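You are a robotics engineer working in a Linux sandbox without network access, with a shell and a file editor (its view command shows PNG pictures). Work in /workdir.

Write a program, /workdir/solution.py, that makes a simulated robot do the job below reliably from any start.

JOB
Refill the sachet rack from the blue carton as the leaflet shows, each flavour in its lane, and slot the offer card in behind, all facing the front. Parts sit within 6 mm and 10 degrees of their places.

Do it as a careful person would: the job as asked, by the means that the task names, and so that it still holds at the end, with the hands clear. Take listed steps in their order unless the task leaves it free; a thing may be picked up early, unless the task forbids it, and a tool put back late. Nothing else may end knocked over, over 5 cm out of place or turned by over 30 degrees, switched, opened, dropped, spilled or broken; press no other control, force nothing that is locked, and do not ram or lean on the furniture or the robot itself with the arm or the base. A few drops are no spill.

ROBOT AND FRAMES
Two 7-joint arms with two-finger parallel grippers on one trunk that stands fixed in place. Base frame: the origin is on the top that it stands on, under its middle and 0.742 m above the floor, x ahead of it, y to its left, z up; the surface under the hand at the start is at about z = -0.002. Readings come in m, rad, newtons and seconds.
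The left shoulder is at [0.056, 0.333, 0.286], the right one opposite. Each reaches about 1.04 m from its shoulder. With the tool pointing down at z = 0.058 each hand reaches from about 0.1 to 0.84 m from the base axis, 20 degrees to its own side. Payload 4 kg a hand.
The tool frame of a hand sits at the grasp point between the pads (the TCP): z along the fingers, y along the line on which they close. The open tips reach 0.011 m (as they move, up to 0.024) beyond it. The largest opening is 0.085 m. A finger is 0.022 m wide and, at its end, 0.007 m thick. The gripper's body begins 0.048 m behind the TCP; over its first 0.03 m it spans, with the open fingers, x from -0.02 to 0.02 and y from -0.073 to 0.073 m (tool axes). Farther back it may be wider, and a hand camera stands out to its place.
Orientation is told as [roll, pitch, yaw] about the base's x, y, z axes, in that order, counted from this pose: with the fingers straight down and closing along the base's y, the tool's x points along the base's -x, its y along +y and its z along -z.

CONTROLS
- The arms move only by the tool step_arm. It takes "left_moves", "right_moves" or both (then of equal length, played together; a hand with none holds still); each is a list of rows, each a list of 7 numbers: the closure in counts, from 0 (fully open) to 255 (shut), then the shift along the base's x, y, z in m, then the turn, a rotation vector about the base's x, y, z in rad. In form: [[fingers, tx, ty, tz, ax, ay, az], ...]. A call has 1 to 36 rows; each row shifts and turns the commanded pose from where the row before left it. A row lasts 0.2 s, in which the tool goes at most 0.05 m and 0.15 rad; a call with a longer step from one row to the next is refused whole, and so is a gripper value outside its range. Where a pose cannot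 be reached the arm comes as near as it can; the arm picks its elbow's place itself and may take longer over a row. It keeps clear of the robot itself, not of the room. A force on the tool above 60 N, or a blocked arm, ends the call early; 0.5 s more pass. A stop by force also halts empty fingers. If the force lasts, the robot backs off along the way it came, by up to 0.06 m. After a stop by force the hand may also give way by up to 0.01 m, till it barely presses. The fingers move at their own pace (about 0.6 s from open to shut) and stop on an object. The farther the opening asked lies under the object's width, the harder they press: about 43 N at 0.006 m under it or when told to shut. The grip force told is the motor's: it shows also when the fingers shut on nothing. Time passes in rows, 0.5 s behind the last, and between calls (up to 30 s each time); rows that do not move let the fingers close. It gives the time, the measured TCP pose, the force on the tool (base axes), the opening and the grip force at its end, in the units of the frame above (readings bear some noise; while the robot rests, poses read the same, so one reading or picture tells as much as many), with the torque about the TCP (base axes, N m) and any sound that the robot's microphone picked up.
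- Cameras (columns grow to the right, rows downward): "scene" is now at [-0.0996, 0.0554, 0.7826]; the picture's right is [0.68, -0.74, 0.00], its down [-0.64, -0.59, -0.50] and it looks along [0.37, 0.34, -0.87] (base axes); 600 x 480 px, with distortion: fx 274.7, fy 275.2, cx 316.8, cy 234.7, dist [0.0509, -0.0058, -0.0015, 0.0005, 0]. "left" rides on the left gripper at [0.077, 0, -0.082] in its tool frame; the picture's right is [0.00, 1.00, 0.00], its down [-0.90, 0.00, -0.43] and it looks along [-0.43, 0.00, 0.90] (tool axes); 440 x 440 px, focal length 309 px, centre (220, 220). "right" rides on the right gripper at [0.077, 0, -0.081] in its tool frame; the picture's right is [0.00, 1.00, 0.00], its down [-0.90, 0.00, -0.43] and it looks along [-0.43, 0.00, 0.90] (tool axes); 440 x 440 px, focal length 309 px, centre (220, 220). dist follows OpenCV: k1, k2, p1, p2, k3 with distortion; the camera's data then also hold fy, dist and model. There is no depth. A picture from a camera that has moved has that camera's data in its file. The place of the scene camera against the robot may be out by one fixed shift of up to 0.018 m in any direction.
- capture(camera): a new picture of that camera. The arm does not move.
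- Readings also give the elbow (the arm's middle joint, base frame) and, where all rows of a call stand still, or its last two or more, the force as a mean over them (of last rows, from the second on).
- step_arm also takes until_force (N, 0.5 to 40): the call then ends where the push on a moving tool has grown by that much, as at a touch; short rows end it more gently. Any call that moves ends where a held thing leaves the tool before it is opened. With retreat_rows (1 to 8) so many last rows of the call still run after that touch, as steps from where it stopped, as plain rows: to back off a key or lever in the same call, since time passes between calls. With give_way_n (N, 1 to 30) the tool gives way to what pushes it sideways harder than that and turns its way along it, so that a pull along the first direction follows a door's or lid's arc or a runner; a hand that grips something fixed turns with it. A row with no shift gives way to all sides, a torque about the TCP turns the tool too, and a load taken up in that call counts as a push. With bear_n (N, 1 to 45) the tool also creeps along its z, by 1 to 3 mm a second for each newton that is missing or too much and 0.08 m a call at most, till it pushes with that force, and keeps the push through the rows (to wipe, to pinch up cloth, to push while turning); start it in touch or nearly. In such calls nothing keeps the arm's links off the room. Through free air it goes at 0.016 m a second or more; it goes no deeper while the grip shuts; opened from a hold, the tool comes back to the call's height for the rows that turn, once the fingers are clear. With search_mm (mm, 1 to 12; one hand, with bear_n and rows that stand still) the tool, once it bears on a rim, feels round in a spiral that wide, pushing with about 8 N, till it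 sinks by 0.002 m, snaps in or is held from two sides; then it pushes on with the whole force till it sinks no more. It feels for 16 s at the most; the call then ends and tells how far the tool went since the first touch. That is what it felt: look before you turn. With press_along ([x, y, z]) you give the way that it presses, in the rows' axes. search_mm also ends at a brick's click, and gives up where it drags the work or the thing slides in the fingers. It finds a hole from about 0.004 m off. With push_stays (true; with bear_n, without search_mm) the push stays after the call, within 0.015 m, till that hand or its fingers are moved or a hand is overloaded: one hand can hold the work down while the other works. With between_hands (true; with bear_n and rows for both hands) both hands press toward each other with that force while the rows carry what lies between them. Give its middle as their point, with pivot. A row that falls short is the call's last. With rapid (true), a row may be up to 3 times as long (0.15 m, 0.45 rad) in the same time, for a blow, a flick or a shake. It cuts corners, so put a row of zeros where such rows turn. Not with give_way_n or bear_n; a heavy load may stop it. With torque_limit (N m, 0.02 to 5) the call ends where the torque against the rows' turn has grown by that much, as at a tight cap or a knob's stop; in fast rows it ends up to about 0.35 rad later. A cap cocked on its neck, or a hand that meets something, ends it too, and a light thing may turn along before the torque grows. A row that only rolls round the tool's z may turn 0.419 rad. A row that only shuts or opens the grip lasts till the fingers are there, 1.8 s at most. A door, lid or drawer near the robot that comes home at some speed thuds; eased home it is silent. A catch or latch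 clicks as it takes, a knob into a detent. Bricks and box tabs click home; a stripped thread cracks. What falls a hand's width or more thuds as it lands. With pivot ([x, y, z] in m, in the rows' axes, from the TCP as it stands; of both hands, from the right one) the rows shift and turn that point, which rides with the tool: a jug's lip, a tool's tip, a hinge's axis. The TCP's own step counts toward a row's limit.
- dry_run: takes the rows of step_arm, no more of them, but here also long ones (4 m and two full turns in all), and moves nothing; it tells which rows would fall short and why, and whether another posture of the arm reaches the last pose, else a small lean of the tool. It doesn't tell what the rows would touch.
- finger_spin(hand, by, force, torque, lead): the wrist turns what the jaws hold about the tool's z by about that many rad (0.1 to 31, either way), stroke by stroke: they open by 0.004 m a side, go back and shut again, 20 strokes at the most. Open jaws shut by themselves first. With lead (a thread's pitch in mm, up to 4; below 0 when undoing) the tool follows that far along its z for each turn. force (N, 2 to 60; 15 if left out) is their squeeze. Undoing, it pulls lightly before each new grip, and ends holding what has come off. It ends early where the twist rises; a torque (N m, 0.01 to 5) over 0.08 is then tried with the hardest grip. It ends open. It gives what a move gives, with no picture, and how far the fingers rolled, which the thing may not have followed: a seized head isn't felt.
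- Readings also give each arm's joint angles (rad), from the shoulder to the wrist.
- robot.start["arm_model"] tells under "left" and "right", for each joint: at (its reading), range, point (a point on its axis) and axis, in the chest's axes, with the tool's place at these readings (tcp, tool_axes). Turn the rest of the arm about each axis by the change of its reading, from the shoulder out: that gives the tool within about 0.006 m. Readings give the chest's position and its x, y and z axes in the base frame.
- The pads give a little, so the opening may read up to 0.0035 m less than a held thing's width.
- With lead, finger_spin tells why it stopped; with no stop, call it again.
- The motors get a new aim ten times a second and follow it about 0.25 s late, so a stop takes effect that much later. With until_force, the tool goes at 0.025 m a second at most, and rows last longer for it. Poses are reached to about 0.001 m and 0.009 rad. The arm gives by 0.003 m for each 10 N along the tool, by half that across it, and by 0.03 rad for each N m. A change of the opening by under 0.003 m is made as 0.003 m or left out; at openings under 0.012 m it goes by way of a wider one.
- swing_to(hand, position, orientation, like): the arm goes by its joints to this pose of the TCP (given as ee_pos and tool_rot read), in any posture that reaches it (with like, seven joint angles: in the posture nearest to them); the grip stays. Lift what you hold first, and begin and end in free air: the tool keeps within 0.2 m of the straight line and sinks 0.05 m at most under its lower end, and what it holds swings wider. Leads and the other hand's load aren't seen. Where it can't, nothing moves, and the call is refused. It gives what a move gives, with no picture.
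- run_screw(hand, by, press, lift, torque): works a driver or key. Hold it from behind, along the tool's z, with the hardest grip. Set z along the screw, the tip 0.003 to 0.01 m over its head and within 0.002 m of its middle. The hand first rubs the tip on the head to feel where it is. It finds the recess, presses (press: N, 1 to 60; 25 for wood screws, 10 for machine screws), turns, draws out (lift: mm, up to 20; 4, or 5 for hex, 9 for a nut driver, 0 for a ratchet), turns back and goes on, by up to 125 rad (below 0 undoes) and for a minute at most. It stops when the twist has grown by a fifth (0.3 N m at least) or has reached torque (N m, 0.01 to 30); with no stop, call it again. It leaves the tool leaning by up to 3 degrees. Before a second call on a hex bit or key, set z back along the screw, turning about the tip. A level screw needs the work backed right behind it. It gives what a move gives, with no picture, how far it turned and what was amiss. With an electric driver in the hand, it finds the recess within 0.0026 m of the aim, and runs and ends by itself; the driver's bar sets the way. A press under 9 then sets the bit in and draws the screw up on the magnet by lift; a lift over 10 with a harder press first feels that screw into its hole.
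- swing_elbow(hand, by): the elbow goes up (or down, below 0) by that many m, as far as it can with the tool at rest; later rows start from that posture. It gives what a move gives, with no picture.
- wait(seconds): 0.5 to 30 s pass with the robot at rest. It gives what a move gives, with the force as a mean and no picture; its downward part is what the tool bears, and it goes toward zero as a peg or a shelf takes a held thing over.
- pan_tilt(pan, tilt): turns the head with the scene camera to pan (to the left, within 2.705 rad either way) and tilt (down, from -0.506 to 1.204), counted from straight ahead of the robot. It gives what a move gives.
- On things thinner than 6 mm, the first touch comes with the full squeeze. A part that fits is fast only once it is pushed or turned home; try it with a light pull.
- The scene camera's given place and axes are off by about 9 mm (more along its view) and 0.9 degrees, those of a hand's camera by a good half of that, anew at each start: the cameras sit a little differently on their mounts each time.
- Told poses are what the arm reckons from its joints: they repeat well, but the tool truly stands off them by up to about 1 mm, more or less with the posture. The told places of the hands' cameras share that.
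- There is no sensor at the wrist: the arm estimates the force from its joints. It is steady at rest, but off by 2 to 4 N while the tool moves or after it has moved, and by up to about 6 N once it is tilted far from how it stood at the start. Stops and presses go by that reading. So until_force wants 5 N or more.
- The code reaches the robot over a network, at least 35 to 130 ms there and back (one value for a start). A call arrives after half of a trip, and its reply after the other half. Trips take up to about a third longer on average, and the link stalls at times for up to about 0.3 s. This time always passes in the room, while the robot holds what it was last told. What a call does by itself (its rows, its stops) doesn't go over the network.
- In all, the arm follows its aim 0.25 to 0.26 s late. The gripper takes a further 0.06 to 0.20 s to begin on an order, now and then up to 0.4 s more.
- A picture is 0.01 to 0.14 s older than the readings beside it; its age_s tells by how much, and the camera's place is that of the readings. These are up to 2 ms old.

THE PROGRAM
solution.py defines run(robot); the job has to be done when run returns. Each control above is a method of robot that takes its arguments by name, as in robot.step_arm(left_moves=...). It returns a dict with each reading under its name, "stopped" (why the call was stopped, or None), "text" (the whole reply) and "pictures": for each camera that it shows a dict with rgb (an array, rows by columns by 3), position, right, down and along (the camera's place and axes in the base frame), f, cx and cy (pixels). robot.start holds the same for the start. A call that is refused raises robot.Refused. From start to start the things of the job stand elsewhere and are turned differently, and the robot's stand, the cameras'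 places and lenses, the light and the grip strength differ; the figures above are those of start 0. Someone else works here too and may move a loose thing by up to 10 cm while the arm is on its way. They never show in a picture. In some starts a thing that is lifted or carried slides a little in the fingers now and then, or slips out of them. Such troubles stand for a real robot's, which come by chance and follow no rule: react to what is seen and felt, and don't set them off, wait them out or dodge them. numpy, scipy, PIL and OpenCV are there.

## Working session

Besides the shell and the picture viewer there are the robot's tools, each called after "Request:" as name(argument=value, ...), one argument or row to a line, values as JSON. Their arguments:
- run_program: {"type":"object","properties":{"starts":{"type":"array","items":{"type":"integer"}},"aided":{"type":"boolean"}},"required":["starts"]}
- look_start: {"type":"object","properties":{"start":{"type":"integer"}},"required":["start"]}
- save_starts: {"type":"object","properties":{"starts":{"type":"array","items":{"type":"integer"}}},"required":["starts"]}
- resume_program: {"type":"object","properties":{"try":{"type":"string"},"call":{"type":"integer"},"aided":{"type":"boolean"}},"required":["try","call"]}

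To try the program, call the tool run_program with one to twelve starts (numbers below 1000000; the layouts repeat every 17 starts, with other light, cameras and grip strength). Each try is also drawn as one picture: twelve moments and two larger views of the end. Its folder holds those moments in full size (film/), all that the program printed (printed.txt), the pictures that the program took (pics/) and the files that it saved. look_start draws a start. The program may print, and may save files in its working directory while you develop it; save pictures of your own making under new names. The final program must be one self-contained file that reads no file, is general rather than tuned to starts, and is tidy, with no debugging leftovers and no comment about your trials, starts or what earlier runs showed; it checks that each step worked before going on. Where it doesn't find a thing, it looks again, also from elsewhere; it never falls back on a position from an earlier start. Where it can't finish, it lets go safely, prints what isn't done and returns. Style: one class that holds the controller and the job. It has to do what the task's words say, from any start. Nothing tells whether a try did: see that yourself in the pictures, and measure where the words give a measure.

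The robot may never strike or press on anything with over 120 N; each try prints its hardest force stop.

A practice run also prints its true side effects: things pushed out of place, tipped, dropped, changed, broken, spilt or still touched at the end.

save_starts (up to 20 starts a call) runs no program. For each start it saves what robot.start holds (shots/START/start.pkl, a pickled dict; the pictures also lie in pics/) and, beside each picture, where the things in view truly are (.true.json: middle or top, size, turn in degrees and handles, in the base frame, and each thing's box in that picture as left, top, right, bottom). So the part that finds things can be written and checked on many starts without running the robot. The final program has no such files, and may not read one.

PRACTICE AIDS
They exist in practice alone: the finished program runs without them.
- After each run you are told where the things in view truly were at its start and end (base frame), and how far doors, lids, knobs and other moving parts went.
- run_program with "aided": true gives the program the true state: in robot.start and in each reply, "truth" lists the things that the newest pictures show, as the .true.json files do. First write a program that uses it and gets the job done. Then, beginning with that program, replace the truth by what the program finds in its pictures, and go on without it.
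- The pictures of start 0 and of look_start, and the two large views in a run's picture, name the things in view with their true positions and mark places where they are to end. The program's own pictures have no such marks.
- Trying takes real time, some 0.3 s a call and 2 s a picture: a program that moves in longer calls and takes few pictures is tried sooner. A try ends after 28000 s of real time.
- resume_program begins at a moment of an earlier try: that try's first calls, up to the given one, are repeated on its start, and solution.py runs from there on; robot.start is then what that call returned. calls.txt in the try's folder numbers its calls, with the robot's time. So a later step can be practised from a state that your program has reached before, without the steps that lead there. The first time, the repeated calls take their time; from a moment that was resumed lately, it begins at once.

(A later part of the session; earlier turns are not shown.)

View /workdir/v/sc0.png

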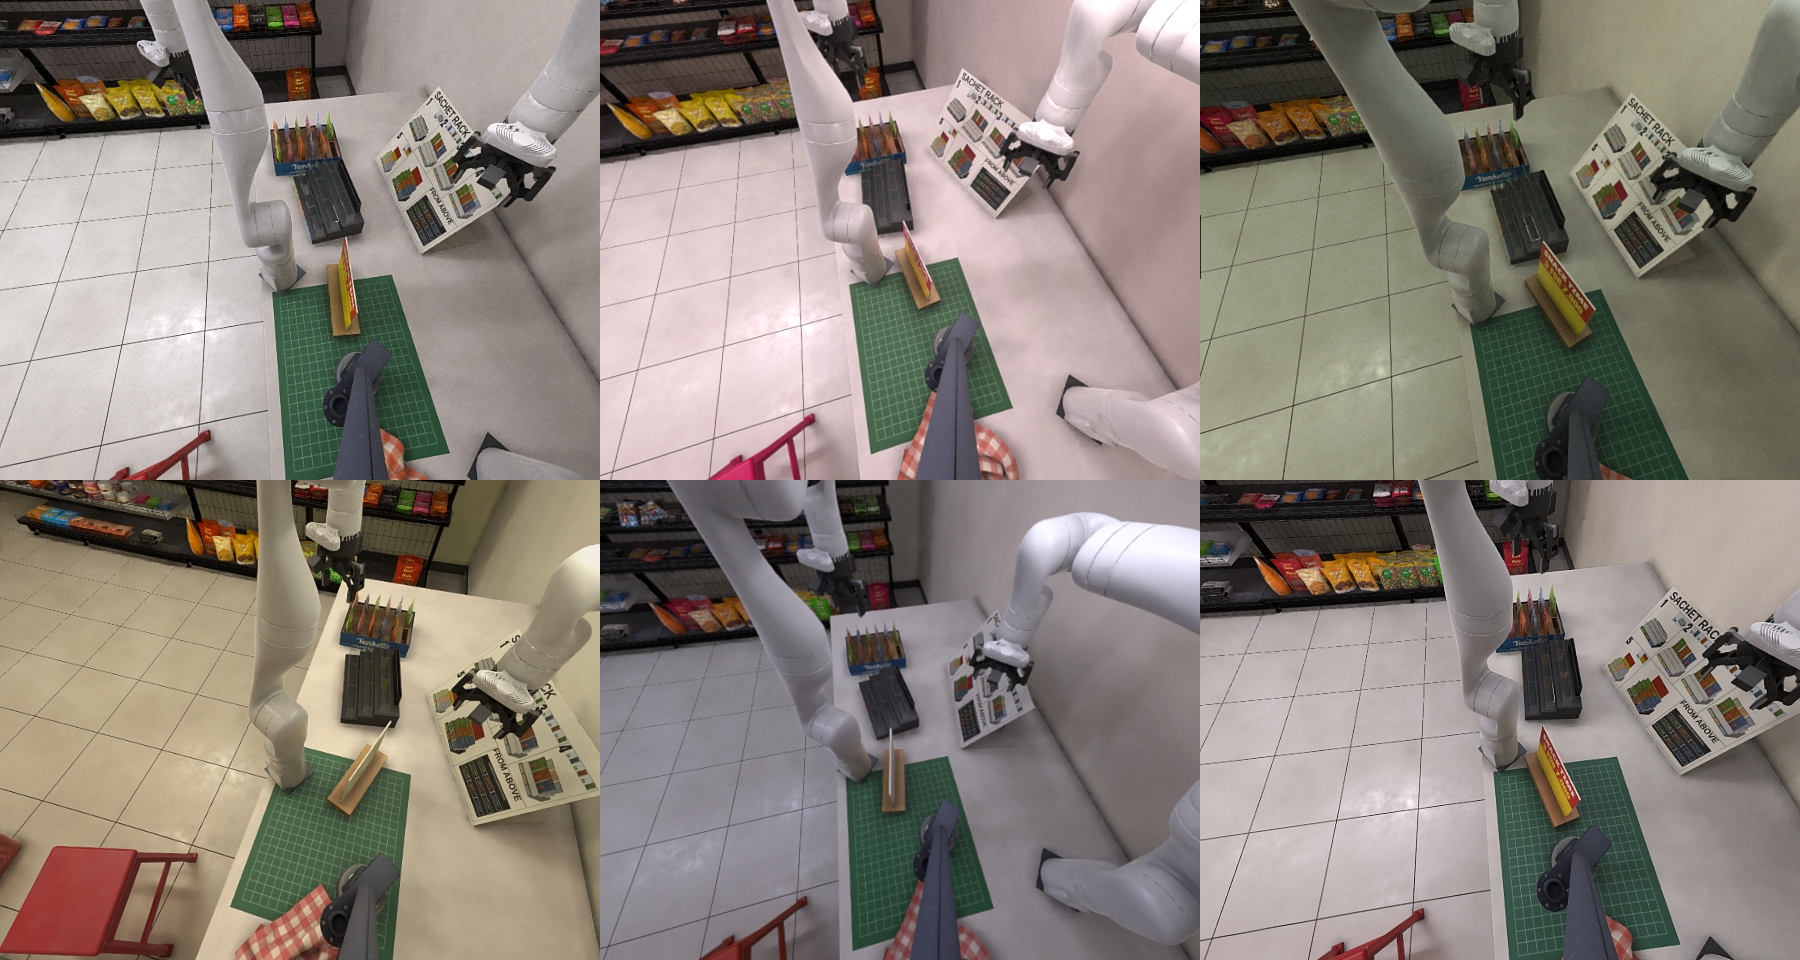

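View /workdir/v/sc1.png

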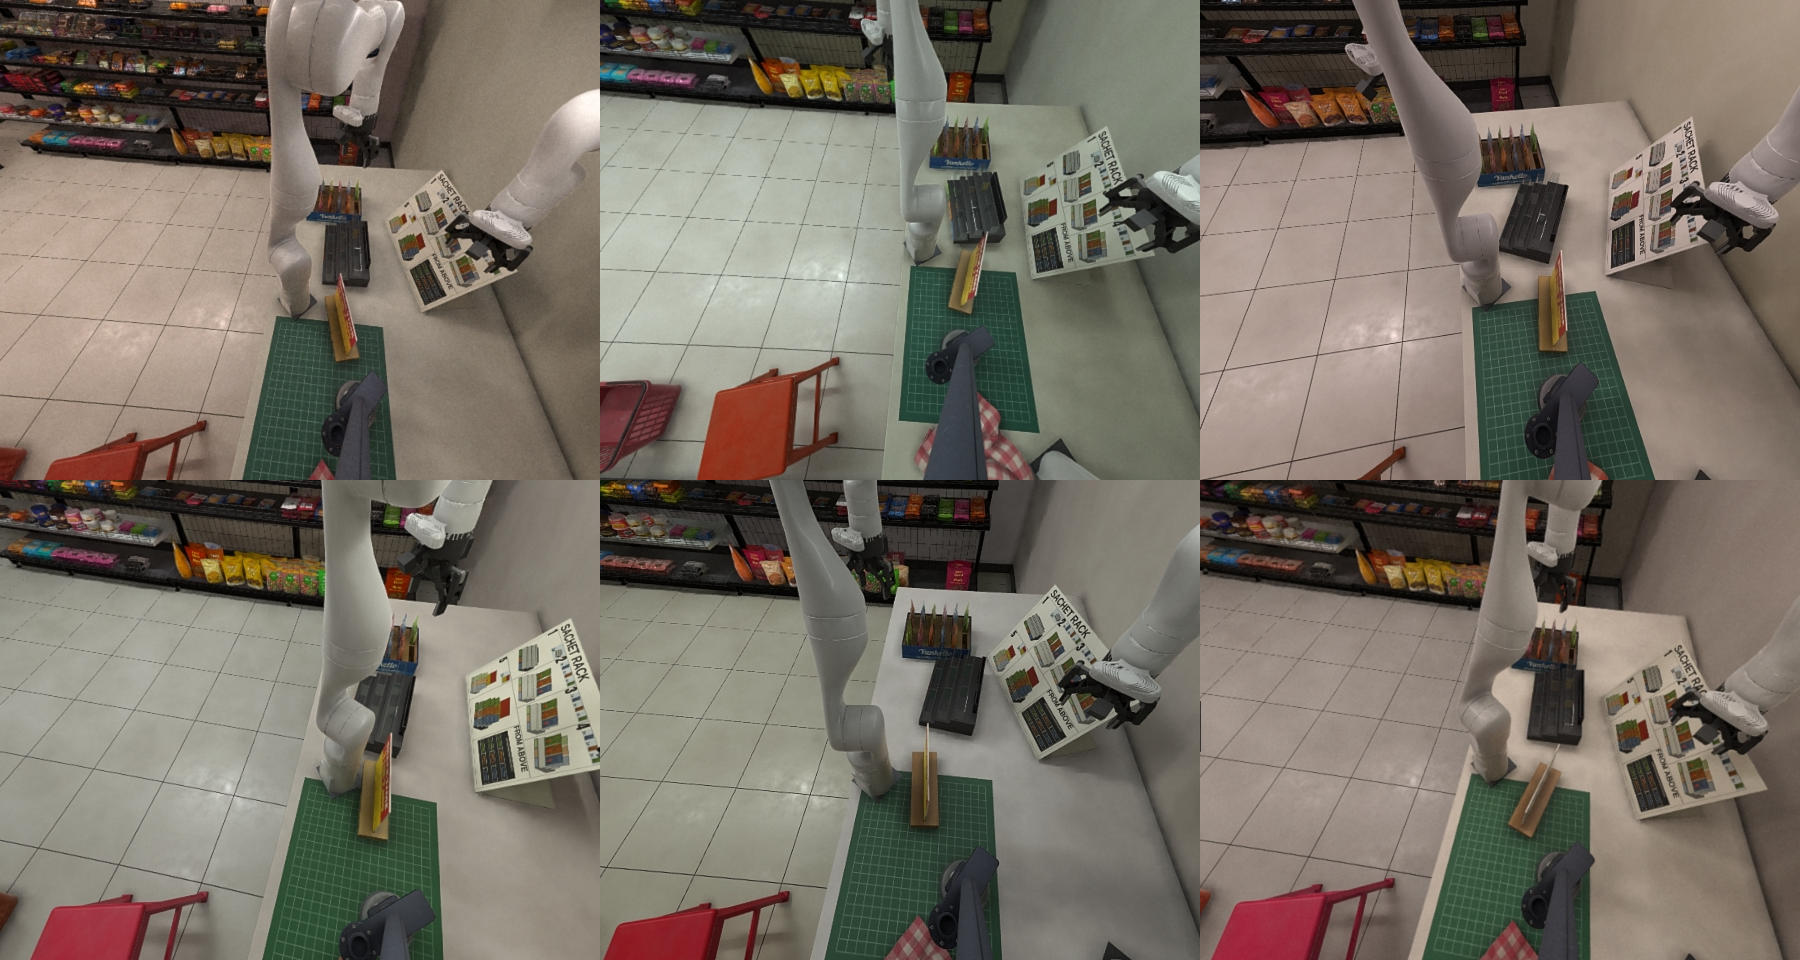

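View /workdir/v/sc2.png

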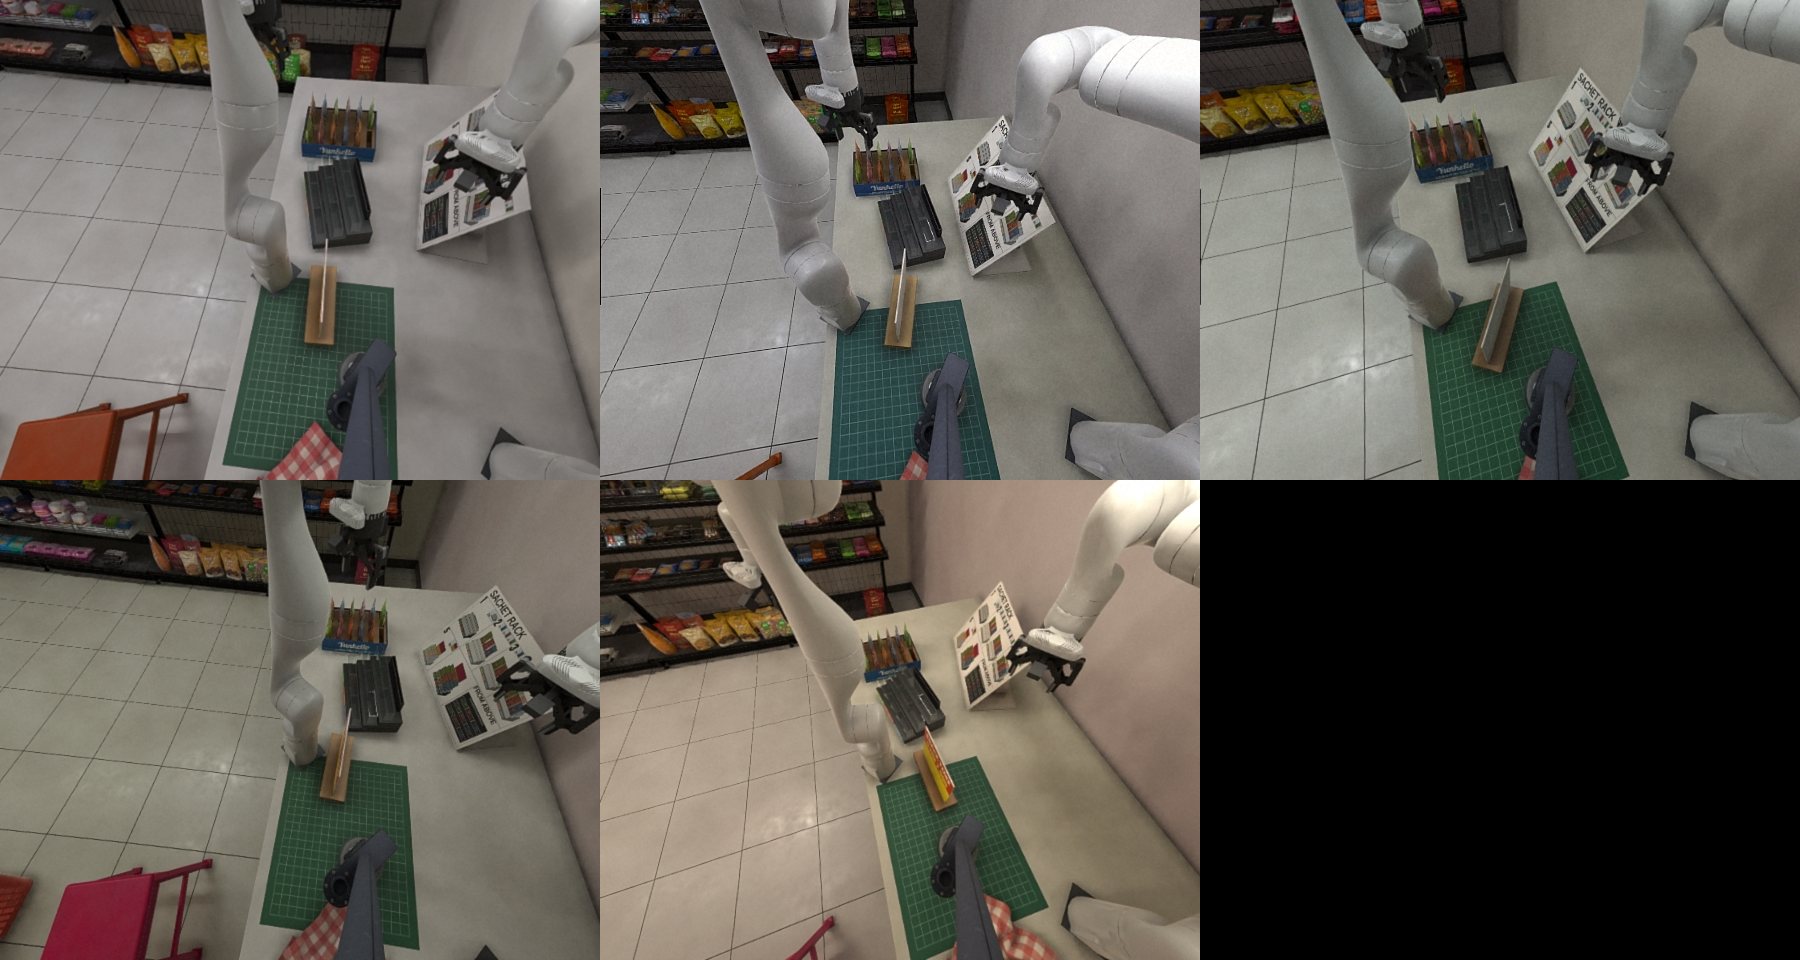

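```bash
cd /workdir && cat > t1.py <<'E'
import json,pickle,numpy as np
for i in range(17):
    T={}
    for c in ['scene','left','right']:
        for t in json.load(open(f'shots/{i}/pics/000_{c}.true.json'))['things']:
            T[(t['name'],tuple(t['centre']))]=t
    d=pickle.load(open(f'shots/{i}/start.pkl','rb'))
    print('==',i,d['left_ee_pos'],d['left_tool_rot'],d['right_ee_pos'],d['right_tool_rot'],d['head pan, tilt'])
    C=[t for t in T.values() if 'blue' in t['name']][0]
    a=np.radians(C['yaw']);R=np.array([[np.cos(a),np.sin(a)],[-np.sin(a),np.cos(a)]])
    S=[]
    for t in sorted(T.values(),key=lambda t:t['name']):
        if t['name'].endswith('sachet'):
            l=R@(np.array(t['centre'][:2])-C['centre'][:2])
            S.append((round(l[0],3),round(l[1],3),t['name'][:4],(t['yaw']-C['yaw'])%360,t['size'],t['tilt']))
        else: print('  ',{k:v for k,v in t.items() if k!='box'})
    print('   ',set(tuple(s[4]) for s in S),[(float(s[0]),float(s[1]),s[2],s[3]) for s in sorted(S,key=lambda s:(s[0]>0,s[1]))])
E
python3 t1.py
```

```text
== 0 [0.2103, 0.7812, 0.2679] [-0.002, 0.0, 0.002] [0.3738, 0.0462, 0.3497] [0.0, 0.0, 0.0] [0.742, 1.049]
   {'name': 'blue refill carton', 'centre': [0.468, 0.621, 0.029], 'size': [0.18, 0.244, 0.062], 'yaw': -129.0, 'tilt': 0, 'foot_top_z': [-0.002, 0.06]}
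   {'name': 'card holder', 'centre': [0.123, 0.15, 0.013], 'size': [0.2, 0.07, 0.03], 'yaw': -133.0, 'tilt': 0, 'foot_top_z': [-0.002, 0.028]}
   {'name': 'offer card', 'centre': [0.124, 0.149, 0.104], 'size': [0.18, 0.003, 0.2], 'yaw': -133.0, 'tilt': 1, 'foot_top_z': [0.004, 0.204]}
   {'name': 'sachet rack', 'centre': [0.339, 0.402, 0.059], 'size': [0.27, 0.167, 0.122], 'yaw': -123.0, 'tilt': 0, 'foot_top_z': [-0.002, 0.12]}
   {'name': 'sachet rack leaflet', 'centre': [0.596, 0.181, 0.13], 'size': [0.42, 0.193, 0.265], 'yaw': -124.0, 'tilt': 0, 'foot_top_z': [-0.002, 0.263]}
    {(0.076, 0.017, 0.123)} [(-0.043, -0.1, 'corn', 0.0), (-0.043, -0.06, 'sea ', 180.0), (-0.043, -0.02, 'lime', 0.0), (-0.043, 0.02, 'plum', 0.0), (-0.043, 0.06, 'sea ', 0.0), (-0.044, 0.1, 'lime', 180.0), (0.044, -0.1, 'lime', 0.0), (0.043, -0.059, 'plum', 0.0), (0.043, -0.019, 'corn', 180.0), (0.043, 0.02, 'sea ', 0.0), (0.043, 0.06, 'corn', 0.0)]
== 1 [0.4223, 0.6277, 0.3259] [0.0, 0.0, -0.002] [0.3721, 0.0551, 0.3145] [0.002, 0.0, -0.002] [0.583, 1.066]
   {'name': 'blue refill carton', 'centre': [0.46, 0.64, 0.027], 'size': [0.18, 0.244, 0.062], 'yaw': -132.0, 'tilt': 0, 'foot_top_z': [-0.004, 0.058]}
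   {'name': 'card holder', 'centre': [0.115, 0.195, 0.011], 'size': [0.2, 0.07, 0.03], 'yaw': -123.0, 'tilt': 0, 'foot_top_z': [-0.004, 0.026]}
   {'name': 'offer card', 'centre': [0.117, 0.194, 0.102], 'size': [0.18, 0.003, 0.2], 'yaw': -123.0, 'tilt': 1, 'foot_top_z': [0.002, 0.202]}
   {'name': 'sachet rack', 'centre': [0.296, 0.449, 0.057], 'size': [0.27, 0.167, 0.122], 'yaw': -138.0, 'tilt': 0, 'foot_top_z': [-0.004, 0.118]}
   {'name': 'sachet rack leaflet', 'centre': [0.611, 0.242, 0.128], 'size': [0.42, 0.193, 0.265], 'yaw': -111.0, 'tilt': 0, 'foot_top_z': [-0.004, 0.261]}
    {(0.076, 0.017, 0.123)} [(-0.043, -0.1, 'corn', 0.0), (-0.043, -0.06, 'sea ', 180.0), (-0.043, -0.02, 'lime', 0.0), (-0.044, 0.02, 'plum', 0.0), (-0.043, 0.06, 'sea ', 0.0), (-0.043, 0.1, 'lime', 180.0), (0.043, -0.1, 'lime', 0.0), (0.043, -0.06, 'plum', 0.0), (0.044, -0.02, 'corn', 180.0), (0.043, 0.02, 'sea ', 0.0), (0.043, 0.06, 'corn', 0.0)]
== 2 [0.3404, 0.4707, 0.3702] [0.0, 0.0, 0.0] [0.3717, 0.0547, 0.3142] [0.0, 0.0, 0.0] [0.691, 0.983]
   {'name': 'blue refill carton', 'centre': [0.458, 0.652, 0.027], 'size': [0.18, 0.244, 0.062], 'yaw': -126.0, 'tilt': 0, 'foot_top_z': [-0.004, 0.058]}
   {'name': 'card holder', 'centre': [0.181, 0.166, 0.011], 'size': [0.2, 0.07, 0.03], 'yaw': -110.0, 'tilt': 0, 'foot_top_z': [-0.004, 0.026]}
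   {'name': 'offer card', 'centre': [0.183, 0.166, 0.102], 'size': [0.18, 0.003, 0.2], 'yaw': -110.0, 'tilt': 1, 'foot_top_z': [0.002, 0.202]}
   {'name': 'sachet rack', 'centre': [0.349, 0.399, 0.057], 'size': [0.27, 0.167, 0.122], 'yaw': -125.0, 'tilt': 0, 'foot_top_z': [-0.004, 0.118]}
   {'name': 'sachet rack leaflet', 'centre': [0.58, 0.178, 0.128], 'size': [0.42, 0.193, 0.265], 'yaw': -120.0, 'tilt': 0, 'foot_top_z': [-0.004, 0.261]}
    {(0.076, 0.017, 0.123)} [(-0.044, -0.1, 'corn', 0.0), (-0.044, -0.06, 'sea ', 180.0), (-0.043, -0.02, 'lime', 0.0), (-0.043, 0.02, 'plum', 0.0), (-0.043, 0.06, 'sea ', 0.0), (-0.043, 0.1, 'lime', 180.0), (0.042, -0.1, 'lime', 0.0), (0.043, -0.06, 'plum', 0.0), (0.042, -0.021, 'corn', 180.0), (0.043, 0.02, 'sea ', 0.0), (0.043, 0.06, 'corn', 0.0)]
== 3 [0.4093, 0.5247, 0.3098] [0.0, 0.0, 0.0] [0.3698, 0.0657, 0.2673] [0.0, 0.0, 0.002] [0.827, 1.0]
   {'name': 'blue refill carton', 'centre': [0.659, 0.54, 0.025], 'size': [0.18, 0.244, 0.062], 'yaw': -148.0, 'tilt': 0, 'foot_top_z': [-0.006, 0.056]}
   {'name': 'card holder', 'centre': [0.187, 0.184, 0.009], 'size': [0.2, 0.07, 0.03], 'yaw': -168.0, 'tilt': 0, 'foot_top_z': [-0.006, 0.024]}
   {'name': 'offer card', 'centre': [0.188, 0.182, 0.1], 'size': [0.18, 0.003, 0.2], 'yaw': -168.0, 'tilt': 1, 'foot_top_z': [0.0, 0.2]}
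   {'name': 'sachet rack', 'centre': [0.437, 0.376, 0.055], 'size': [0.27, 0.167, 0.122], 'yaw': -138.0, 'tilt': 0, 'foot_top_z': [-0.006, 0.116]}
   {'name': 'sachet rack leaflet', 'centre': [0.521, 0.016, 0.127], 'size': [0.42, 0.193, 0.265], 'yaw': -128.0, 'tilt': 0, 'foot_top_z': [-0.006, 0.26]}
    {(0.076, 0.017, 0.123)} [(-0.042, -0.1, 'corn', 0.0), (-0.042, -0.06, 'sea ', 180.0), (-0.042, -0.021, 'lime', 0.0), (-0.043, 0.02, 'plum', 0.0), (-0.043, 0.06, 'sea ', 0.0), (-0.043, 0.1, 'lime', 180.0), (0.044, -0.099, 'lime', 0.0), (0.044, -0.059, 'plum', 0.0), (0.043, -0.02, 'corn', 180.0), (0.043, 0.02, 'sea ', 0.0), (0.043, 0.061, 'corn', 0.0)]
== 4 [0.389, 0.5073, 0.3389] [0.0, 0.0, -0.002] [0.3745, 0.0366, 0.2851] [0.002, 0.001, -0.002] [0.482, 1.031]
   {'name': 'blue refill carton', 'centre': [0.528, 0.556, 0.025], 'size': [0.18, 0.244, 0.062], 'yaw': -140.0, 'tilt': 0, 'foot_top_z': [-0.006, 0.056]}
   {'name': 'card holder', 'centre': [0.078, 0.195, 0.009], 'size': [0.2, 0.07, 0.03], 'yaw': -149.0, 'tilt': 0, 'foot_top_z': [-0.006, 0.024]}
   {'name': 'offer card', 'centre': [0.079, 0.193, 0.1], 'size': [0.18, 0.003, 0.2], 'yaw': -149.0, 'tilt': 1, 'foot_top_z': [0.0, 0.2]}
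   {'name': 'sachet rack', 'centre': [0.322, 0.37, 0.055], 'size': [0.27, 0.167, 0.122], 'yaw': -131.0, 'tilt': 0, 'foot_top_z': [-0.006, 0.116]}
   {'name': 'sachet rack leaflet', 'centre': [0.515, 0.065, 0.126], 'size': [0.42, 0.193, 0.265], 'yaw': -149.0, 'tilt': 0, 'foot_top_z': [-0.006, 0.259]}
    {(0.076, 0.017, 0.123)} [(-0.043, -0.1, 'corn', 0.0), (-0.042, -0.06, 'sea ', 180.0), (-0.043, -0.02, 'lime', 0.0), (-0.042, 0.02, 'plum', 0.0), (-0.042, 0.06, 'sea ', 0.0), (-0.042, 0.101, 'lime', 180.0), (0.043, -0.1, 'lime', 0.0), (0.044, -0.06, 'plum', 0.0), (0.043, -0.02, 'corn', 180.0), (0.044, 0.019, 'sea ', 0.0), (0.044, 0.06, 'corn', 0.0)]
== 5 [0.3414, 0.526, 0.3663] [0.0, 0.0, 0.002] [0.3756, 0.0255, 0.3325] [0.002, -0.002, 0.0] [0.833, 1.045]
   {'name': 'blue refill carton', 'centre': [0.444, 0.638, 0.025], 'size': [0.18, 0.244, 0.062], 'yaw': -125.0, 'tilt': 0, 'foot_top_z': [-0.006, 0.056]}
   {'name': 'offer card', 'centre': [0.091, 0.161, 0.1], 'size': [0.18, 0.003, 0.2], 'yaw': -111.0, 'tilt': 1, 'foot_top_z': [0.0, 0.2]}
   {'name': 'sachet rack', 'centre': [0.33, 0.409, 0.055], 'size': [0.27, 0.167, 0.122], 'yaw': -130.0, 'tilt': 0, 'foot_top_z': [-0.006, 0.116]}
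   {'name': 'sachet rack leaflet', 'centre': [0.537, 0.112, 0.126], 'size': [0.42, 0.193, 0.265], 'yaw': -110.0, 'tilt': 0, 'foot_top_z': [-0.006, 0.259]}
    {(0.076, 0.017, 0.123)} [(-0.043, -0.101, 'corn', 0.0), (-0.043, -0.061, 'sea ', 180.0), (-0.043, -0.02, 'lime', 0.0), (-0.043, 0.02, 'plum', 0.0), (-0.043, 0.06, 'sea ', 0.0), (-0.043, 0.1, 'lime', 180.0), (0.043, -0.1, 'lime', 0.0), (0.043, -0.06, 'plum', 0.0), (0.043, -0.02, 'corn', 180.0), (0.043, 0.02, 'sea ', 0.0), (0.042, 0.06, 'corn', 0.0)]
== 6 [0.4307, 0.4554, 0.351] [-0.002, -0.004, 0.002] [0.3742, 0.0375, 0.3227] [0.003, 0.0, 0.0] [0.841, 0.922]
   {'name': 'blue refill carton', 'centre': [0.482, 0.575, 0.023], 'size': [0.18, 0.244, 0.062], 'yaw': -137.0, 'tilt': 0, 'foot_top_z': [-0.008, 0.054]}
   {'name': 'card holder', 'centre': [0.114, 0.169, 0.007], 'size': [0.2, 0.07, 0.03], 'yaw': -123.0, 'tilt': 0, 'foot_top_z': [-0.008, 0.022]}
   {'name': 'offer card', 'centre': [0.116, 0.168, 0.098], 'size': [0.18, 0.003, 0.2], 'yaw': -123.0, 'tilt': 1, 'foot_top_z': [-0.002, 0.198]}
   {'name': 'sachet rack', 'centre': [0.326, 0.354, 0.053], 'size': [0.27, 0.167, 0.122], 'yaw': -136.0, 'tilt': 0, 'foot_top_z': [-0.008, 0.114]}
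   {'name': 'sachet rack leaflet', 'centre': [0.557, 0.136, 0.125], 'size': [0.42, 0.193, 0.265], 'yaw': -125.0, 'tilt': 0, 'foot_top_z': [-0.008, 0.258]}
    {(0.076, 0.017, 0.123)} [(-0.043, -0.099, 'corn', 0.0), (-0.043, -0.06, 'sea ', 180.0), (-0.042, -0.019, 'lime', 0.0), (-0.042, 0.02, 'plum', 0.0), (-0.042, 0.06, 'sea ', 0.0), (-0.042, 0.1, 'lime', 180.0), (0.043, -0.1, 'lime', 0.0), (0.043, -0.059, 'plum', 0.0), (0.043, -0.02, 'corn', 180.0), (0.043, 0.02, 'sea ', 0.0), (0.044, 0.06, 'corn', 0.0)]
== 7 [0.2066, 0.7816, 0.2798] [0.0, 0.0, 0.0] [0.3721, 0.0554, 0.3303] [0.0, 0.0, 0.0] [1.072, 1.115]
   {'name': 'blue refill carton', 'centre': [0.423, 0.653, 0.027], 'size': [0.18, 0.244, 0.062], 'yaw': -122.0, 'tilt': 0, 'foot_top_z': [-0.004, 0.058]}
   {'name': 'card holder', 'centre': [0.128, 0.159, 0.011], 'size': [0.2, 0.07, 0.03], 'yaw': -136.0, 'tilt': 0, 'foot_top_z': [-0.004, 0.026]}
   {'name': 'offer card', 'centre': [0.13, 0.157, 0.102], 'size': [0.18, 0.003, 0.2], 'yaw': -136.0, 'tilt': 1, 'foot_top_z': [0.002, 0.202]}
   {'name': 'sachet rack', 'centre': [0.304, 0.375, 0.057], 'size': [0.27, 0.167, 0.122], 'yaw': -117.0, 'tilt': 0, 'foot_top_z': [-0.004, 0.118]}
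   {'name': 'sachet rack leaflet', 'centre': [0.525, 0.179, 0.128], 'size': [0.42, 0.193, 0.265], 'yaw': -124.0, 'tilt': 0, 'foot_top_z': [-0.004, 0.261]}
    {(0.076, 0.017, 0.123)} [(-0.043, -0.099, 'corn', 0.0), (-0.043, -0.06, 'sea ', 180.0), (-0.043, -0.02, 'lime', 0.0), (-0.042, 0.021, 'plum', 0.0), (-0.043, 0.061, 'sea ', 0.0), (-0.042, 0.101, 'lime', 180.0), (0.042, -0.1, 'lime', 0.0), (0.043, -0.06, 'plum', 0.0), (0.043, -0.02, 'corn', 180.0), (0.043, 0.02, 'sea ', 0.0), (0.044, 0.06, 'corn', 0.0)]
== 8 [0.1685, 0.6628, 0.3306] [0.0, 0.0, 0.0] [0.3758, 0.0187, 0.2969] [0.002, -0.002, 0.002] [0.77, 1.023]
   {'name': 'blue refill carton', 'centre': [0.451, 0.637, 0.026], 'size': [0.18, 0.244, 0.062], 'yaw': -127.0, 'tilt': 0, 'foot_top_z': [-0.005, 0.057]}
   {'name': 'card holder', 'centre': [0.138, 0.15, 0.01], 'size': [0.2, 0.07, 0.03], 'yaw': -137.0, 'tilt': 0, 'foot_top_z': [-0.005, 0.025]}
   {'name': 'offer card', 'centre': [0.14, 0.148, 0.101], 'size': [0.18, 0.003, 0.2], 'yaw': -137.0, 'tilt': 1, 'foot_top_z': [0.001, 0.201]}
   {'name': 'sachet rack', 'centre': [0.326, 0.389, 0.056], 'size': [0.27, 0.167, 0.122], 'yaw': -152.0, 'tilt': 0, 'foot_top_z': [-0.005, 0.117]}
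   {'name': 'sachet rack leaflet', 'centre': [0.567, 0.141, 0.127], 'size': [0.42, 0.193, 0.265], 'yaw': -147.0, 'tilt': 0, 'foot_top_z': [-0.005, 0.26]}
    {(0.076, 0.017, 0.123)} [(-0.044, -0.1, 'corn', 0.0), (-0.043, -0.06, 'sea ', 180.0), (-0.044, -0.02, 'lime', 0.0), (-0.043, 0.02, 'plum', 0.0), (-0.043, 0.06, 'sea ', 0.0), (-0.043, 0.1, 'lime', 180.0), (0.042, -0.1, 'lime', 0.0), (0.043, -0.06, 'plum', 0.0), (0.043, -0.02, 'corn', 180.0), (0.043, 0.02, 'sea ', 0.0), (0.043, 0.06, 'corn', 0.0)]
== 9 [0.3377, 0.4964, 0.3762] [0.0, 0.0, 0.0] [0.3745, 0.0308, 0.3526] [0.0, 0.002, 0.002] [1.141, 0.986]
   {'name': 'blue refill carton', 'centre': [0.424, 0.697, 0.029], 'size': [0.18, 0.244, 0.062], 'yaw': -126.0, 'tilt': 0, 'foot_top_z': [-0.002, 0.06]}
   {'name': 'offer card', 'centre': [0.116, 0.233, 0.104], 'size': [0.18, 0.003, 0.2], 'yaw': -124.0, 'tilt': 1, 'foot_top_z': [0.004, 0.204]}
   {'name': 'sachet rack', 'centre': [0.267, 0.464, 0.059], 'size': [0.27, 0.167, 0.122], 'yaw': -133.0, 'tilt': 0, 'foot_top_z': [-0.002, 0.12]}
   {'name': 'sachet rack leaflet', 'centre': [0.575, 0.245, 0.13], 'size': [0.42, 0.193, 0.265], 'yaw': -128.0, 'tilt': 0, 'foot_top_z': [-0.002, 0.263]}
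    {(0.076, 0.017, 0.123)} [(-0.044, -0.1, 'corn', 0.0), (-0.043, -0.06, 'sea ', 180.0), (-0.043, -0.02, 'lime', 0.0), (-0.043, 0.02, 'plum', 0.0), (-0.043, 0.06, 'sea ', 0.0), (-0.042, 0.1, 'lime', 180.0), (0.043, -0.1, 'lime', 0.0), (0.043, -0.06, 'plum', 0.0), (0.043, -0.02, 'corn', 180.0), (0.043, 0.02, 'sea ', 0.0), (0.043, 0.06, 'corn', 0.0)]
== 10 [0.4143, 0.6279, 0.2808] [-0.002, 0.0, 0.001] [0.3765, 0.0, 0.2892] [0.0, 0.0, 0.0] [0.681, 0.986]
   {'name': 'blue refill carton', 'centre': [0.603, 0.527, 0.03], 'size': [0.18, 0.244, 0.062], 'yaw': -147.0, 'tilt': 0, 'foot_top_z': [-0.001, 0.061]}
   {'name': 'card holder', 'centre': [0.122, 0.209, 0.014], 'size': [0.2, 0.07, 0.03], 'yaw': -142.0, 'tilt': 0, 'foot_top_z': [-0.001, 0.029]}
   {'name': 'offer card', 'centre': [0.123, 0.207, 0.105], 'size': [0.18, 0.003, 0.2], 'yaw': -142.0, 'tilt': 1, 'foot_top_z': [0.005, 0.205]}
   {'name': 'sachet rack', 'centre': [0.429, 0.331, 0.06], 'size': [0.27, 0.167, 0.122], 'yaw': -155.0, 'tilt': 0, 'foot_top_z': [-0.001, 0.121]}
   {'name': 'sachet rack leaflet', 'centre': [0.601, 0.111, 0.132], 'size': [0.42, 0.193, 0.265], 'yaw': -129.0, 'tilt': 0, 'foot_top_z': [-0.001, 0.264]}
    {(0.076, 0.017, 0.123)} [(-0.043, -0.1, 'corn', 0.0), (-0.043, -0.06, 'sea ', 180.0), (-0.043, -0.02, 'lime', 0.0), (-0.043, 0.02, 'plum', 0.0), (-0.043, 0.06, 'sea ', 0.0), (-0.044, 0.1, 'lime', 180.0), (0.043, -0.099, 'lime', 0.0), (0.043, -0.06, 'plum', 0.0), (0.043, -0.02, 'corn', 180.0), (0.043, 0.02, 'sea ', 0.0), (0.043, 0.06, 'corn', 0.0)]
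== 11 [0.4571, 0.5169, 0.2883] [0.0, 0.0, 0.002] [0.376, 0.0058, 0.2725] [0.0, 0.0, 0.002] [0.848, 1.011]
   {'name': 'blue refill carton', 'centre': [0.516, 0.562, 0.023], 'size': [0.18, 0.244, 0.062], 'yaw': -141.0, 'tilt': 0, 'foot_top_z': [-0.008, 0.054]}
   {'name': 'card holder', 'centre': [0.09, 0.172, 0.007], 'size': [0.2, 0.07, 0.03], 'yaw': -160.0, 'tilt': 0, 'foot_top_z': [-0.008, 0.022]}
   {'name': 'offer card', 'centre': [0.091, 0.17, 0.098], 'size': [0.18, 0.003, 0.2], 'yaw': -160.0, 'tilt': 1, 'foot_top_z': [-0.002, 0.198]}
   {'name': 'sachet rack', 'centre': [0.358, 0.355, 0.053], 'size': [0.27, 0.167, 0.122], 'yaw': -139.0, 'tilt': 0, 'foot_top_z': [-0.008, 0.114]}
   {'name': 'sachet rack leaflet', 'centre': [0.466, 0.054, 0.125], 'size': [0.42, 0.193, 0.265], 'yaw': -128.0, 'tilt': 0, 'foot_top_z': [-0.008, 0.258]}
    {(0.076, 0.017, 0.123)} [(-0.043, -0.1, 'corn', 0.0), (-0.043, -0.061, 'sea ', 180.0), (-0.043, -0.02, 'lime', 0.0), (-0.043, 0.02, 'plum', 0.0), (-0.043, 0.059, 'sea ', 0.0), (-0.043, 0.099, 'lime', 180.0), (0.043, -0.101, 'lime', 0.0), (0.043, -0.06, 'plum', 0.0), (0.043, -0.02, 'corn', 180.0), (0.043, 0.019, 'sea ', 0.0), (0.043, 0.059, 'corn', 0.0)]
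== 12 [0.4081, 0.6322, 0.3128] [0.0, 0.0, 0.0] [0.3717, 0.0604, 0.2944] [0.0, -0.002, 0.0] [0.684, 1.072]
   {'name': 'blue refill carton', 'centre': [0.577, 0.505, 0.03], 'size': [0.18, 0.244, 0.062], 'yaw': -147.0, 'tilt': 0, 'foot_top_z': [-0.001, 0.061]}
   {'name': 'card holder', 'centre': [0.073, 0.179, 0.014], 'size': [0.2, 0.07, 0.03], 'yaw': -145.0, 'tilt': 0, 'foot_top_z': [-0.001, 0.029]}
   {'name': 'offer card', 'centre': [0.075, 0.177, 0.105], 'size': [0.18, 0.003, 0.2], 'yaw': -145.0, 'tilt': 1, 'foot_top_z': [0.005, 0.205]}
   {'name': 'sachet rack', 'centre': [0.336, 0.339, 0.06], 'size': [0.27, 0.167, 0.122], 'yaw': -134.0, 'tilt': 0, 'foot_top_z': [-0.001, 0.121]}
   {'name': 'sachet rack leaflet', 'centre': [0.598, 0.077, 0.132], 'size': [0.42, 0.193, 0.265], 'yaw': -153.0, 'tilt': 0, 'foot_top_z': [-0.001, 0.265]}
    {(0.076, 0.017, 0.123)} [(-0.042, -0.1, 'corn', 0.0), (-0.042, -0.06, 'sea ', 180.0), (-0.043, -0.02, 'lime', 0.0), (-0.043, 0.021, 'plum', 0.0), (-0.042, 0.06, 'sea ', 0.0), (-0.042, 0.1, 'lime', 180.0), (0.044, -0.1, 'lime', 0.0), (0.043, -0.06, 'plum', 0.0), (0.043, -0.02, 'corn', 180.0), (0.043, 0.02, 'sea ', 0.0), (0.044, 0.06, 'corn', 0.0)]
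== 13 [0.4161, 0.4692, 0.2918] [-0.005, -0.004, 0.003] [0.3737, 0.0442, 0.2737] [0.0, 0.0, 0.0] [0.443, 0.977]
   {'name': 'blue refill carton', 'centre': [0.585, 0.494, 0.025], 'size': [0.18, 0.244, 0.062], 'yaw': -147.0, 'tilt': 0, 'foot_top_z': [-0.006, 0.056]}
   {'name': 'card holder', 'centre': [0.136, 0.184, 0.009], 'size': [0.2, 0.07, 0.03], 'yaw': -158.0, 'tilt': 0, 'foot_top_z': [-0.006, 0.024]}
   {'name': 'offer card', 'centre': [0.136, 0.183, 0.1], 'size': [0.18, 0.003, 0.2], 'yaw': -158.0, 'tilt': 1, 'foot_top_z': [0.0, 0.2]}
   {'name': 'sachet rack', 'centre': [0.394, 0.296, 0.055], 'size': [0.27, 0.167, 0.122], 'yaw': -139.0, 'tilt': 0, 'foot_top_z': [-0.006, 0.116]}
   {'name': 'sachet rack leaflet', 'centre': [0.555, 0.076, 0.126], 'size': [0.42, 0.193, 0.265], 'yaw': -147.0, 'tilt': 0, 'foot_top_z': [-0.006, 0.259]}
    {(0.076, 0.017, 0.123)} [(-0.043, -0.1, 'corn', 0.0), (-0.044, -0.06, 'sea ', 180.0), (-0.043, -0.02, 'lime', 0.0), (-0.043, 0.02, 'plum', 0.0), (-0.043, 0.06, 'sea ', 0.0), (-0.044, 0.1, 'lime', 180.0), (0.043, -0.099, 'lime', 0.0), (0.042, -0.06, 'plum', 0.0), (0.043, -0.02, 'corn', 180.0), (0.043, 0.02, 'sea ', 0.0), (0.043, 0.06, 'corn', 0.0)]
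== 14 [0.4496, 0.5229, 0.3048] [0.0, 0.0, -0.002] [0.3752, 0.0237, 0.2913] [0.0, 0.0, 0.0] [0.433, 1.014]
   {'name': 'blue refill carton', 'centre': [0.542, 0.563, 0.026], 'size': [0.18, 0.244, 0.062], 'yaw': -140.0, 'tilt': 0, 'foot_top_z': [-0.005, 0.057]}
   {'name': 'card holder', 'centre': [0.085, 0.162, 0.01], 'size': [0.2, 0.07, 0.03], 'yaw': -171.0, 'tilt': 0, 'foot_top_z': [-0.005, 0.025]}
   {'name': 'offer card', 'centre': [0.085, 0.16, 0.101], 'size': [0.18, 0.003, 0.2], 'yaw': -171.0, 'tilt': 1, 'foot_top_z': [0.001, 0.201]}
   {'name': 'sachet rack', 'centre': [0.362, 0.332, 0.056], 'size': [0.27, 0.167, 0.122], 'yaw': -143.0, 'tilt': 0, 'foot_top_z': [-0.005, 0.117]}
   {'name': 'sachet rack leaflet', 'centre': [0.583, 0.116, 0.127], 'size': [0.42, 0.193, 0.265], 'yaw': -135.0, 'tilt': 0, 'foot_top_z': [-0.005, 0.26]}
    {(0.076, 0.017, 0.123)} [(-0.043, -0.1, 'corn', 0.0), (-0.043, -0.059, 'sea ', 180.0), (-0.043, -0.02, 'lime', 0.0), (-0.043, 0.02, 'plum', 0.0), (-0.043, 0.061, 'sea ', 0.0), (-0.042, 0.101, 'lime', 180.0), (0.043, -0.1, 'lime', 0.0), (0.043, -0.059, 'plum', 0.0), (0.044, -0.02, 'corn', 180.0), (0.043, 0.02, 'sea ', 0.0), (0.043, 0.061, 'corn', 0.0)]
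== 15 [0.3812, 0.5091, 0.3571] [0.0, 0.0, 0.0] [0.3758, 0.0242, 0.3272] [0.002, 0.0, -0.002] [0.901, 1.042]
   {'name': 'blue refill carton', 'centre': [0.522, 0.608, 0.028], 'size': [0.18, 0.244, 0.062], 'yaw': -135.0, 'tilt': 0, 'foot_top_z': [-0.003, 0.059]}
   {'name': 'offer card', 'centre': [0.112, 0.221, 0.103], 'size': [0.18, 0.003, 0.2], 'yaw': -139.0, 'tilt': 1, 'foot_top_z': [0.003, 0.203]}
   {'name': 'sachet rack', 'centre': [0.36, 0.352, 0.058], 'size': [0.27, 0.167, 0.122], 'yaw': -128.0, 'tilt': 0, 'foot_top_z': [-0.003, 0.119]}
   {'name': 'sachet rack leaflet', 'centre': [0.634, 0.169, 0.13], 'size': [0.42, 0.193, 0.265], 'yaw': -122.0, 'tilt': 0, 'foot_top_z': [-0.003, 0.262]}
    {(0.076, 0.017, 0.123)} [(-0.042, -0.101, 'corn', 0.0), (-0.042, -0.061, 'sea ', 180.0), (-0.042, -0.021, 'lime', 0.0), (-0.043, 0.019, 'plum', 0.0), (-0.044, 0.059, 'sea ', 0.0), (-0.044, 0.099, 'lime', 180.0), (0.045, -0.1, 'lime', 0.0), (0.044, -0.059, 'plum', 0.0), (0.044, -0.02, 'corn', 180.0), (0.043, 0.021, 'sea ', 0.0), (0.043, 0.06, 'corn', 0.0)]
== 16 [0.1682, 0.6624, 0.3481] [0.0, 0.0, 0.0] [0.3708, 0.064, 0.3305] [0.0, 0.0, 0.0] [0.616, 1.016]
   {'name': 'blue refill carton', 'centre': [0.452, 0.621, 0.025], 'size': [0.18, 0.244, 0.062], 'yaw': -127.0, 'tilt': 0, 'foot_top_z': [-0.006, 0.056]}
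   {'name': 'card holder', 'centre': [0.126, 0.162, 0.009], 'size': [0.2, 0.07, 0.03], 'yaw': -123.0, 'tilt': 0, 'foot_top_z': [-0.006, 0.024]}
   {'name': 'offer card', 'centre': [0.128, 0.161, 0.1], 'size': [0.18, 0.003, 0.2], 'yaw': -123.0, 'tilt': 1, 'foot_top_z': [0.0, 0.2]}
   {'name': 'sachet rack', 'centre': [0.303, 0.397, 0.055], 'size': [0.27, 0.167, 0.122], 'yaw': -117.0, 'tilt': 0, 'foot_top_z': [-0.006, 0.116]}
   {'name': 'sachet rack leaflet', 'centre': [0.651, 0.259, 0.127], 'size': [0.42, 0.193, 0.265], 'yaw': -141.0, 'tilt': 0, 'foot_top_z': [-0.006, 0.259]}
    {(0.076, 0.017, 0.123)} [(-0.043, -0.1, 'corn', 0.0), (-0.043, -0.06, 'sea ', 180.0), (-0.044, -0.02, 'lime', 0.0), (-0.044, 0.02, 'plum', 0.0), (-0.043, 0.06, 'sea ', 0.0), (-0.043, 0.1, 'lime', 180.0), (0.042, -0.101, 'lime', 0.0), (0.043, -0.06, 'plum', 0.0), (0.043, -0.02, 'corn', 180.0), (0.043, 0.02, 'sea ', 0.0), (0.043, 0.06, 'corn', 0.0)]
```

```bash
cd /workdir && cat > explib.py <<'E'
import numpy as np, json
from scipy.spatial.transform import Rotation as Rot
R0=np.diag([-1.,1.,-1.])
def rz(a): return Rot.from_euler('z',a).as_matrix()
def rpy2R(r): return Rot.from_euler('xyz',r).as_matrix()@R0
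def R2rpy(R): return Rot.from_matrix(R@R0.T).as_euler('xyz')
CP=np.array([0.077,0,-0.082]); CR=np.array([[0,1,0],[-0.9024,0,-0.431],[-0.431,0,0.9024]]).T
class X:
    def __init__(s,robot):
        s.r=robot; s.last=robot.start; s.grip={'left':0,'right':0}
        s.T=list(robot.start.get('truth',[]))
    def thing(s,n): return [t for t in s.T if t['name']==n][0]
    def frame(s,n):
        t=s.thing(n); return np.array(t['centre'][:2]+[t['foot_top_z'][0]]),np.radians(t['yaw'])
    def pose(s,h='left'): return np.array(s.last[h+'_ee_pos']),rpy2R(s.last[h+'_tool_rot'])
    def show(s,tag,h='left'):
        l=s.last; print(tag,l['time'],l[h+'_ee_pos'],l[h+'_tool_rot'],'F',l[h+'_force'],'w',l[h+'_gripper_width'],l[h+'_grasp_force'],'q',l[h+'_joint angles'],l['stopped'])
    def move(s,p,R=None,h='left',v=0.04,g=None,**k):
        p0,Ra=s.pose(h)
        if R is None: R=Ra
        if g is not None: s.grip[h]=g
        d=np.array(p)-p0; w=Rot.from_matrix(R@Ra.T).as_rotvec()
        n=int(max(1,np.ceil(np.linalg.norm(d)/v),np.ceil(np.linalg.norm(w)/0.14)))
        rows=[[s.grip[h]]+list(map(float,d/n))+list(map(float,w/n))]*n
        for i in range(0,n,36):
            s.last=s.r.step_arm(**{h+'_moves':rows[i:i+36]},**k)
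            if s.last['stopped']: break
        s.show('move',h); return s.last
    def swing(s,p,R,h='left',like=None):
        k={} if like is None else {'like':list(like)}
        try: s.last=s.r.swing_to(hand=h,position=list(map(float,p)),orientation=list(map(float,R2rpy(R))),**k)
        except s.r.Refused as e: print('refused',e); return False
        s.show('swing',h); return True
    def campose(s,eye,target,up):
        z=np.array(target)-eye; z/=np.linalg.norm(z); x=np.cross(z,up); x/=np.linalg.norm(x); y=np.cross(z,x)
        R=np.c_[x,y,z]@CR.T
        return np.array(eye)-R@CP,R
E
cat > e1.py <<'E'
def run(robot):
    x=X(robot)
    print(type(robot.start['truth']), str(robot.start['truth'])[:300])
    L,la=x.frame('sachet rack leaflet'); K,ka=x.frame('sachet rack'); C,ca=x.frame('blue refill carton')
    r=x.move([0.25,-0.15,0.42],h='right')
    print(r['text']); print(r.keys(), r['pictures'].keys())
    x.move([0.3,0.7,0.36])
    x.swing(C+rz(ca)@[0.0,0,0.3],rz(ca)@R0,like=[-0.6,0.4,0,1.4,0,1.3,0]); robot.capture(camera='left')
    x.move(C+rz(ca)@[-0.04,0,0.2],rz(ca)@R0); robot.capture(camera='left')
    x.move(C+rz(ca)@[0,-0.06,0.25],rz(ca+np.pi/2)@R0); robot.capture(camera='left')
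    x.move(C+rz(ca)@[0,-0.14,0.16],rz(ca+np.pi/2)@R0); robot.capture(camera='left')
    x.move(C+rz(ca)@[0,-0.06,0.25],rz(ca+np.pi/2)@R0)
    x.move(K+rz(ka)@[0,-0.04,0.28],rz(ka+np.pi/2)@R0); robot.capture(camera='left')
    for dx,dz,dist in [(0,0,0.33),(-0.1,0.05,0.19),(0.0,0.05,0.19),(0.1,0.05,0.19),(0.1,-0.05,0.19),(-0.1,-0.05,0.19)]:
        tg=L+rz(la)@[dx,dz*0.6-0.01,0.13+dz]
        p,R=x.campose(tg+rz(la)@[0,-0.66*dist,0.75*dist],tg-[0,0,0.02],[0,0,1])
        x.move(p,R); robot.capture(camera='left')
    x.move(K+rz(ka)@[0,0,0.28],rz(ka+np.pi/2)@R0)
    x.move(K+rz(ka)@[-0.04,0,0.28],rz(ka)@R0); robot.capture(camera='left')
    x.move(K+rz(ka)@[-0.08,0,0.17],rz(ka)@R0); robot.capture(camera='left')
    x.move(K+rz(ka)@[0.08,0,0.17],rz(ka)@R0); robot.capture(camera='left')
    robot.capture(camera='scene')
E
cat explib.py e1.py > solution.py
```

```text
(no output)
```

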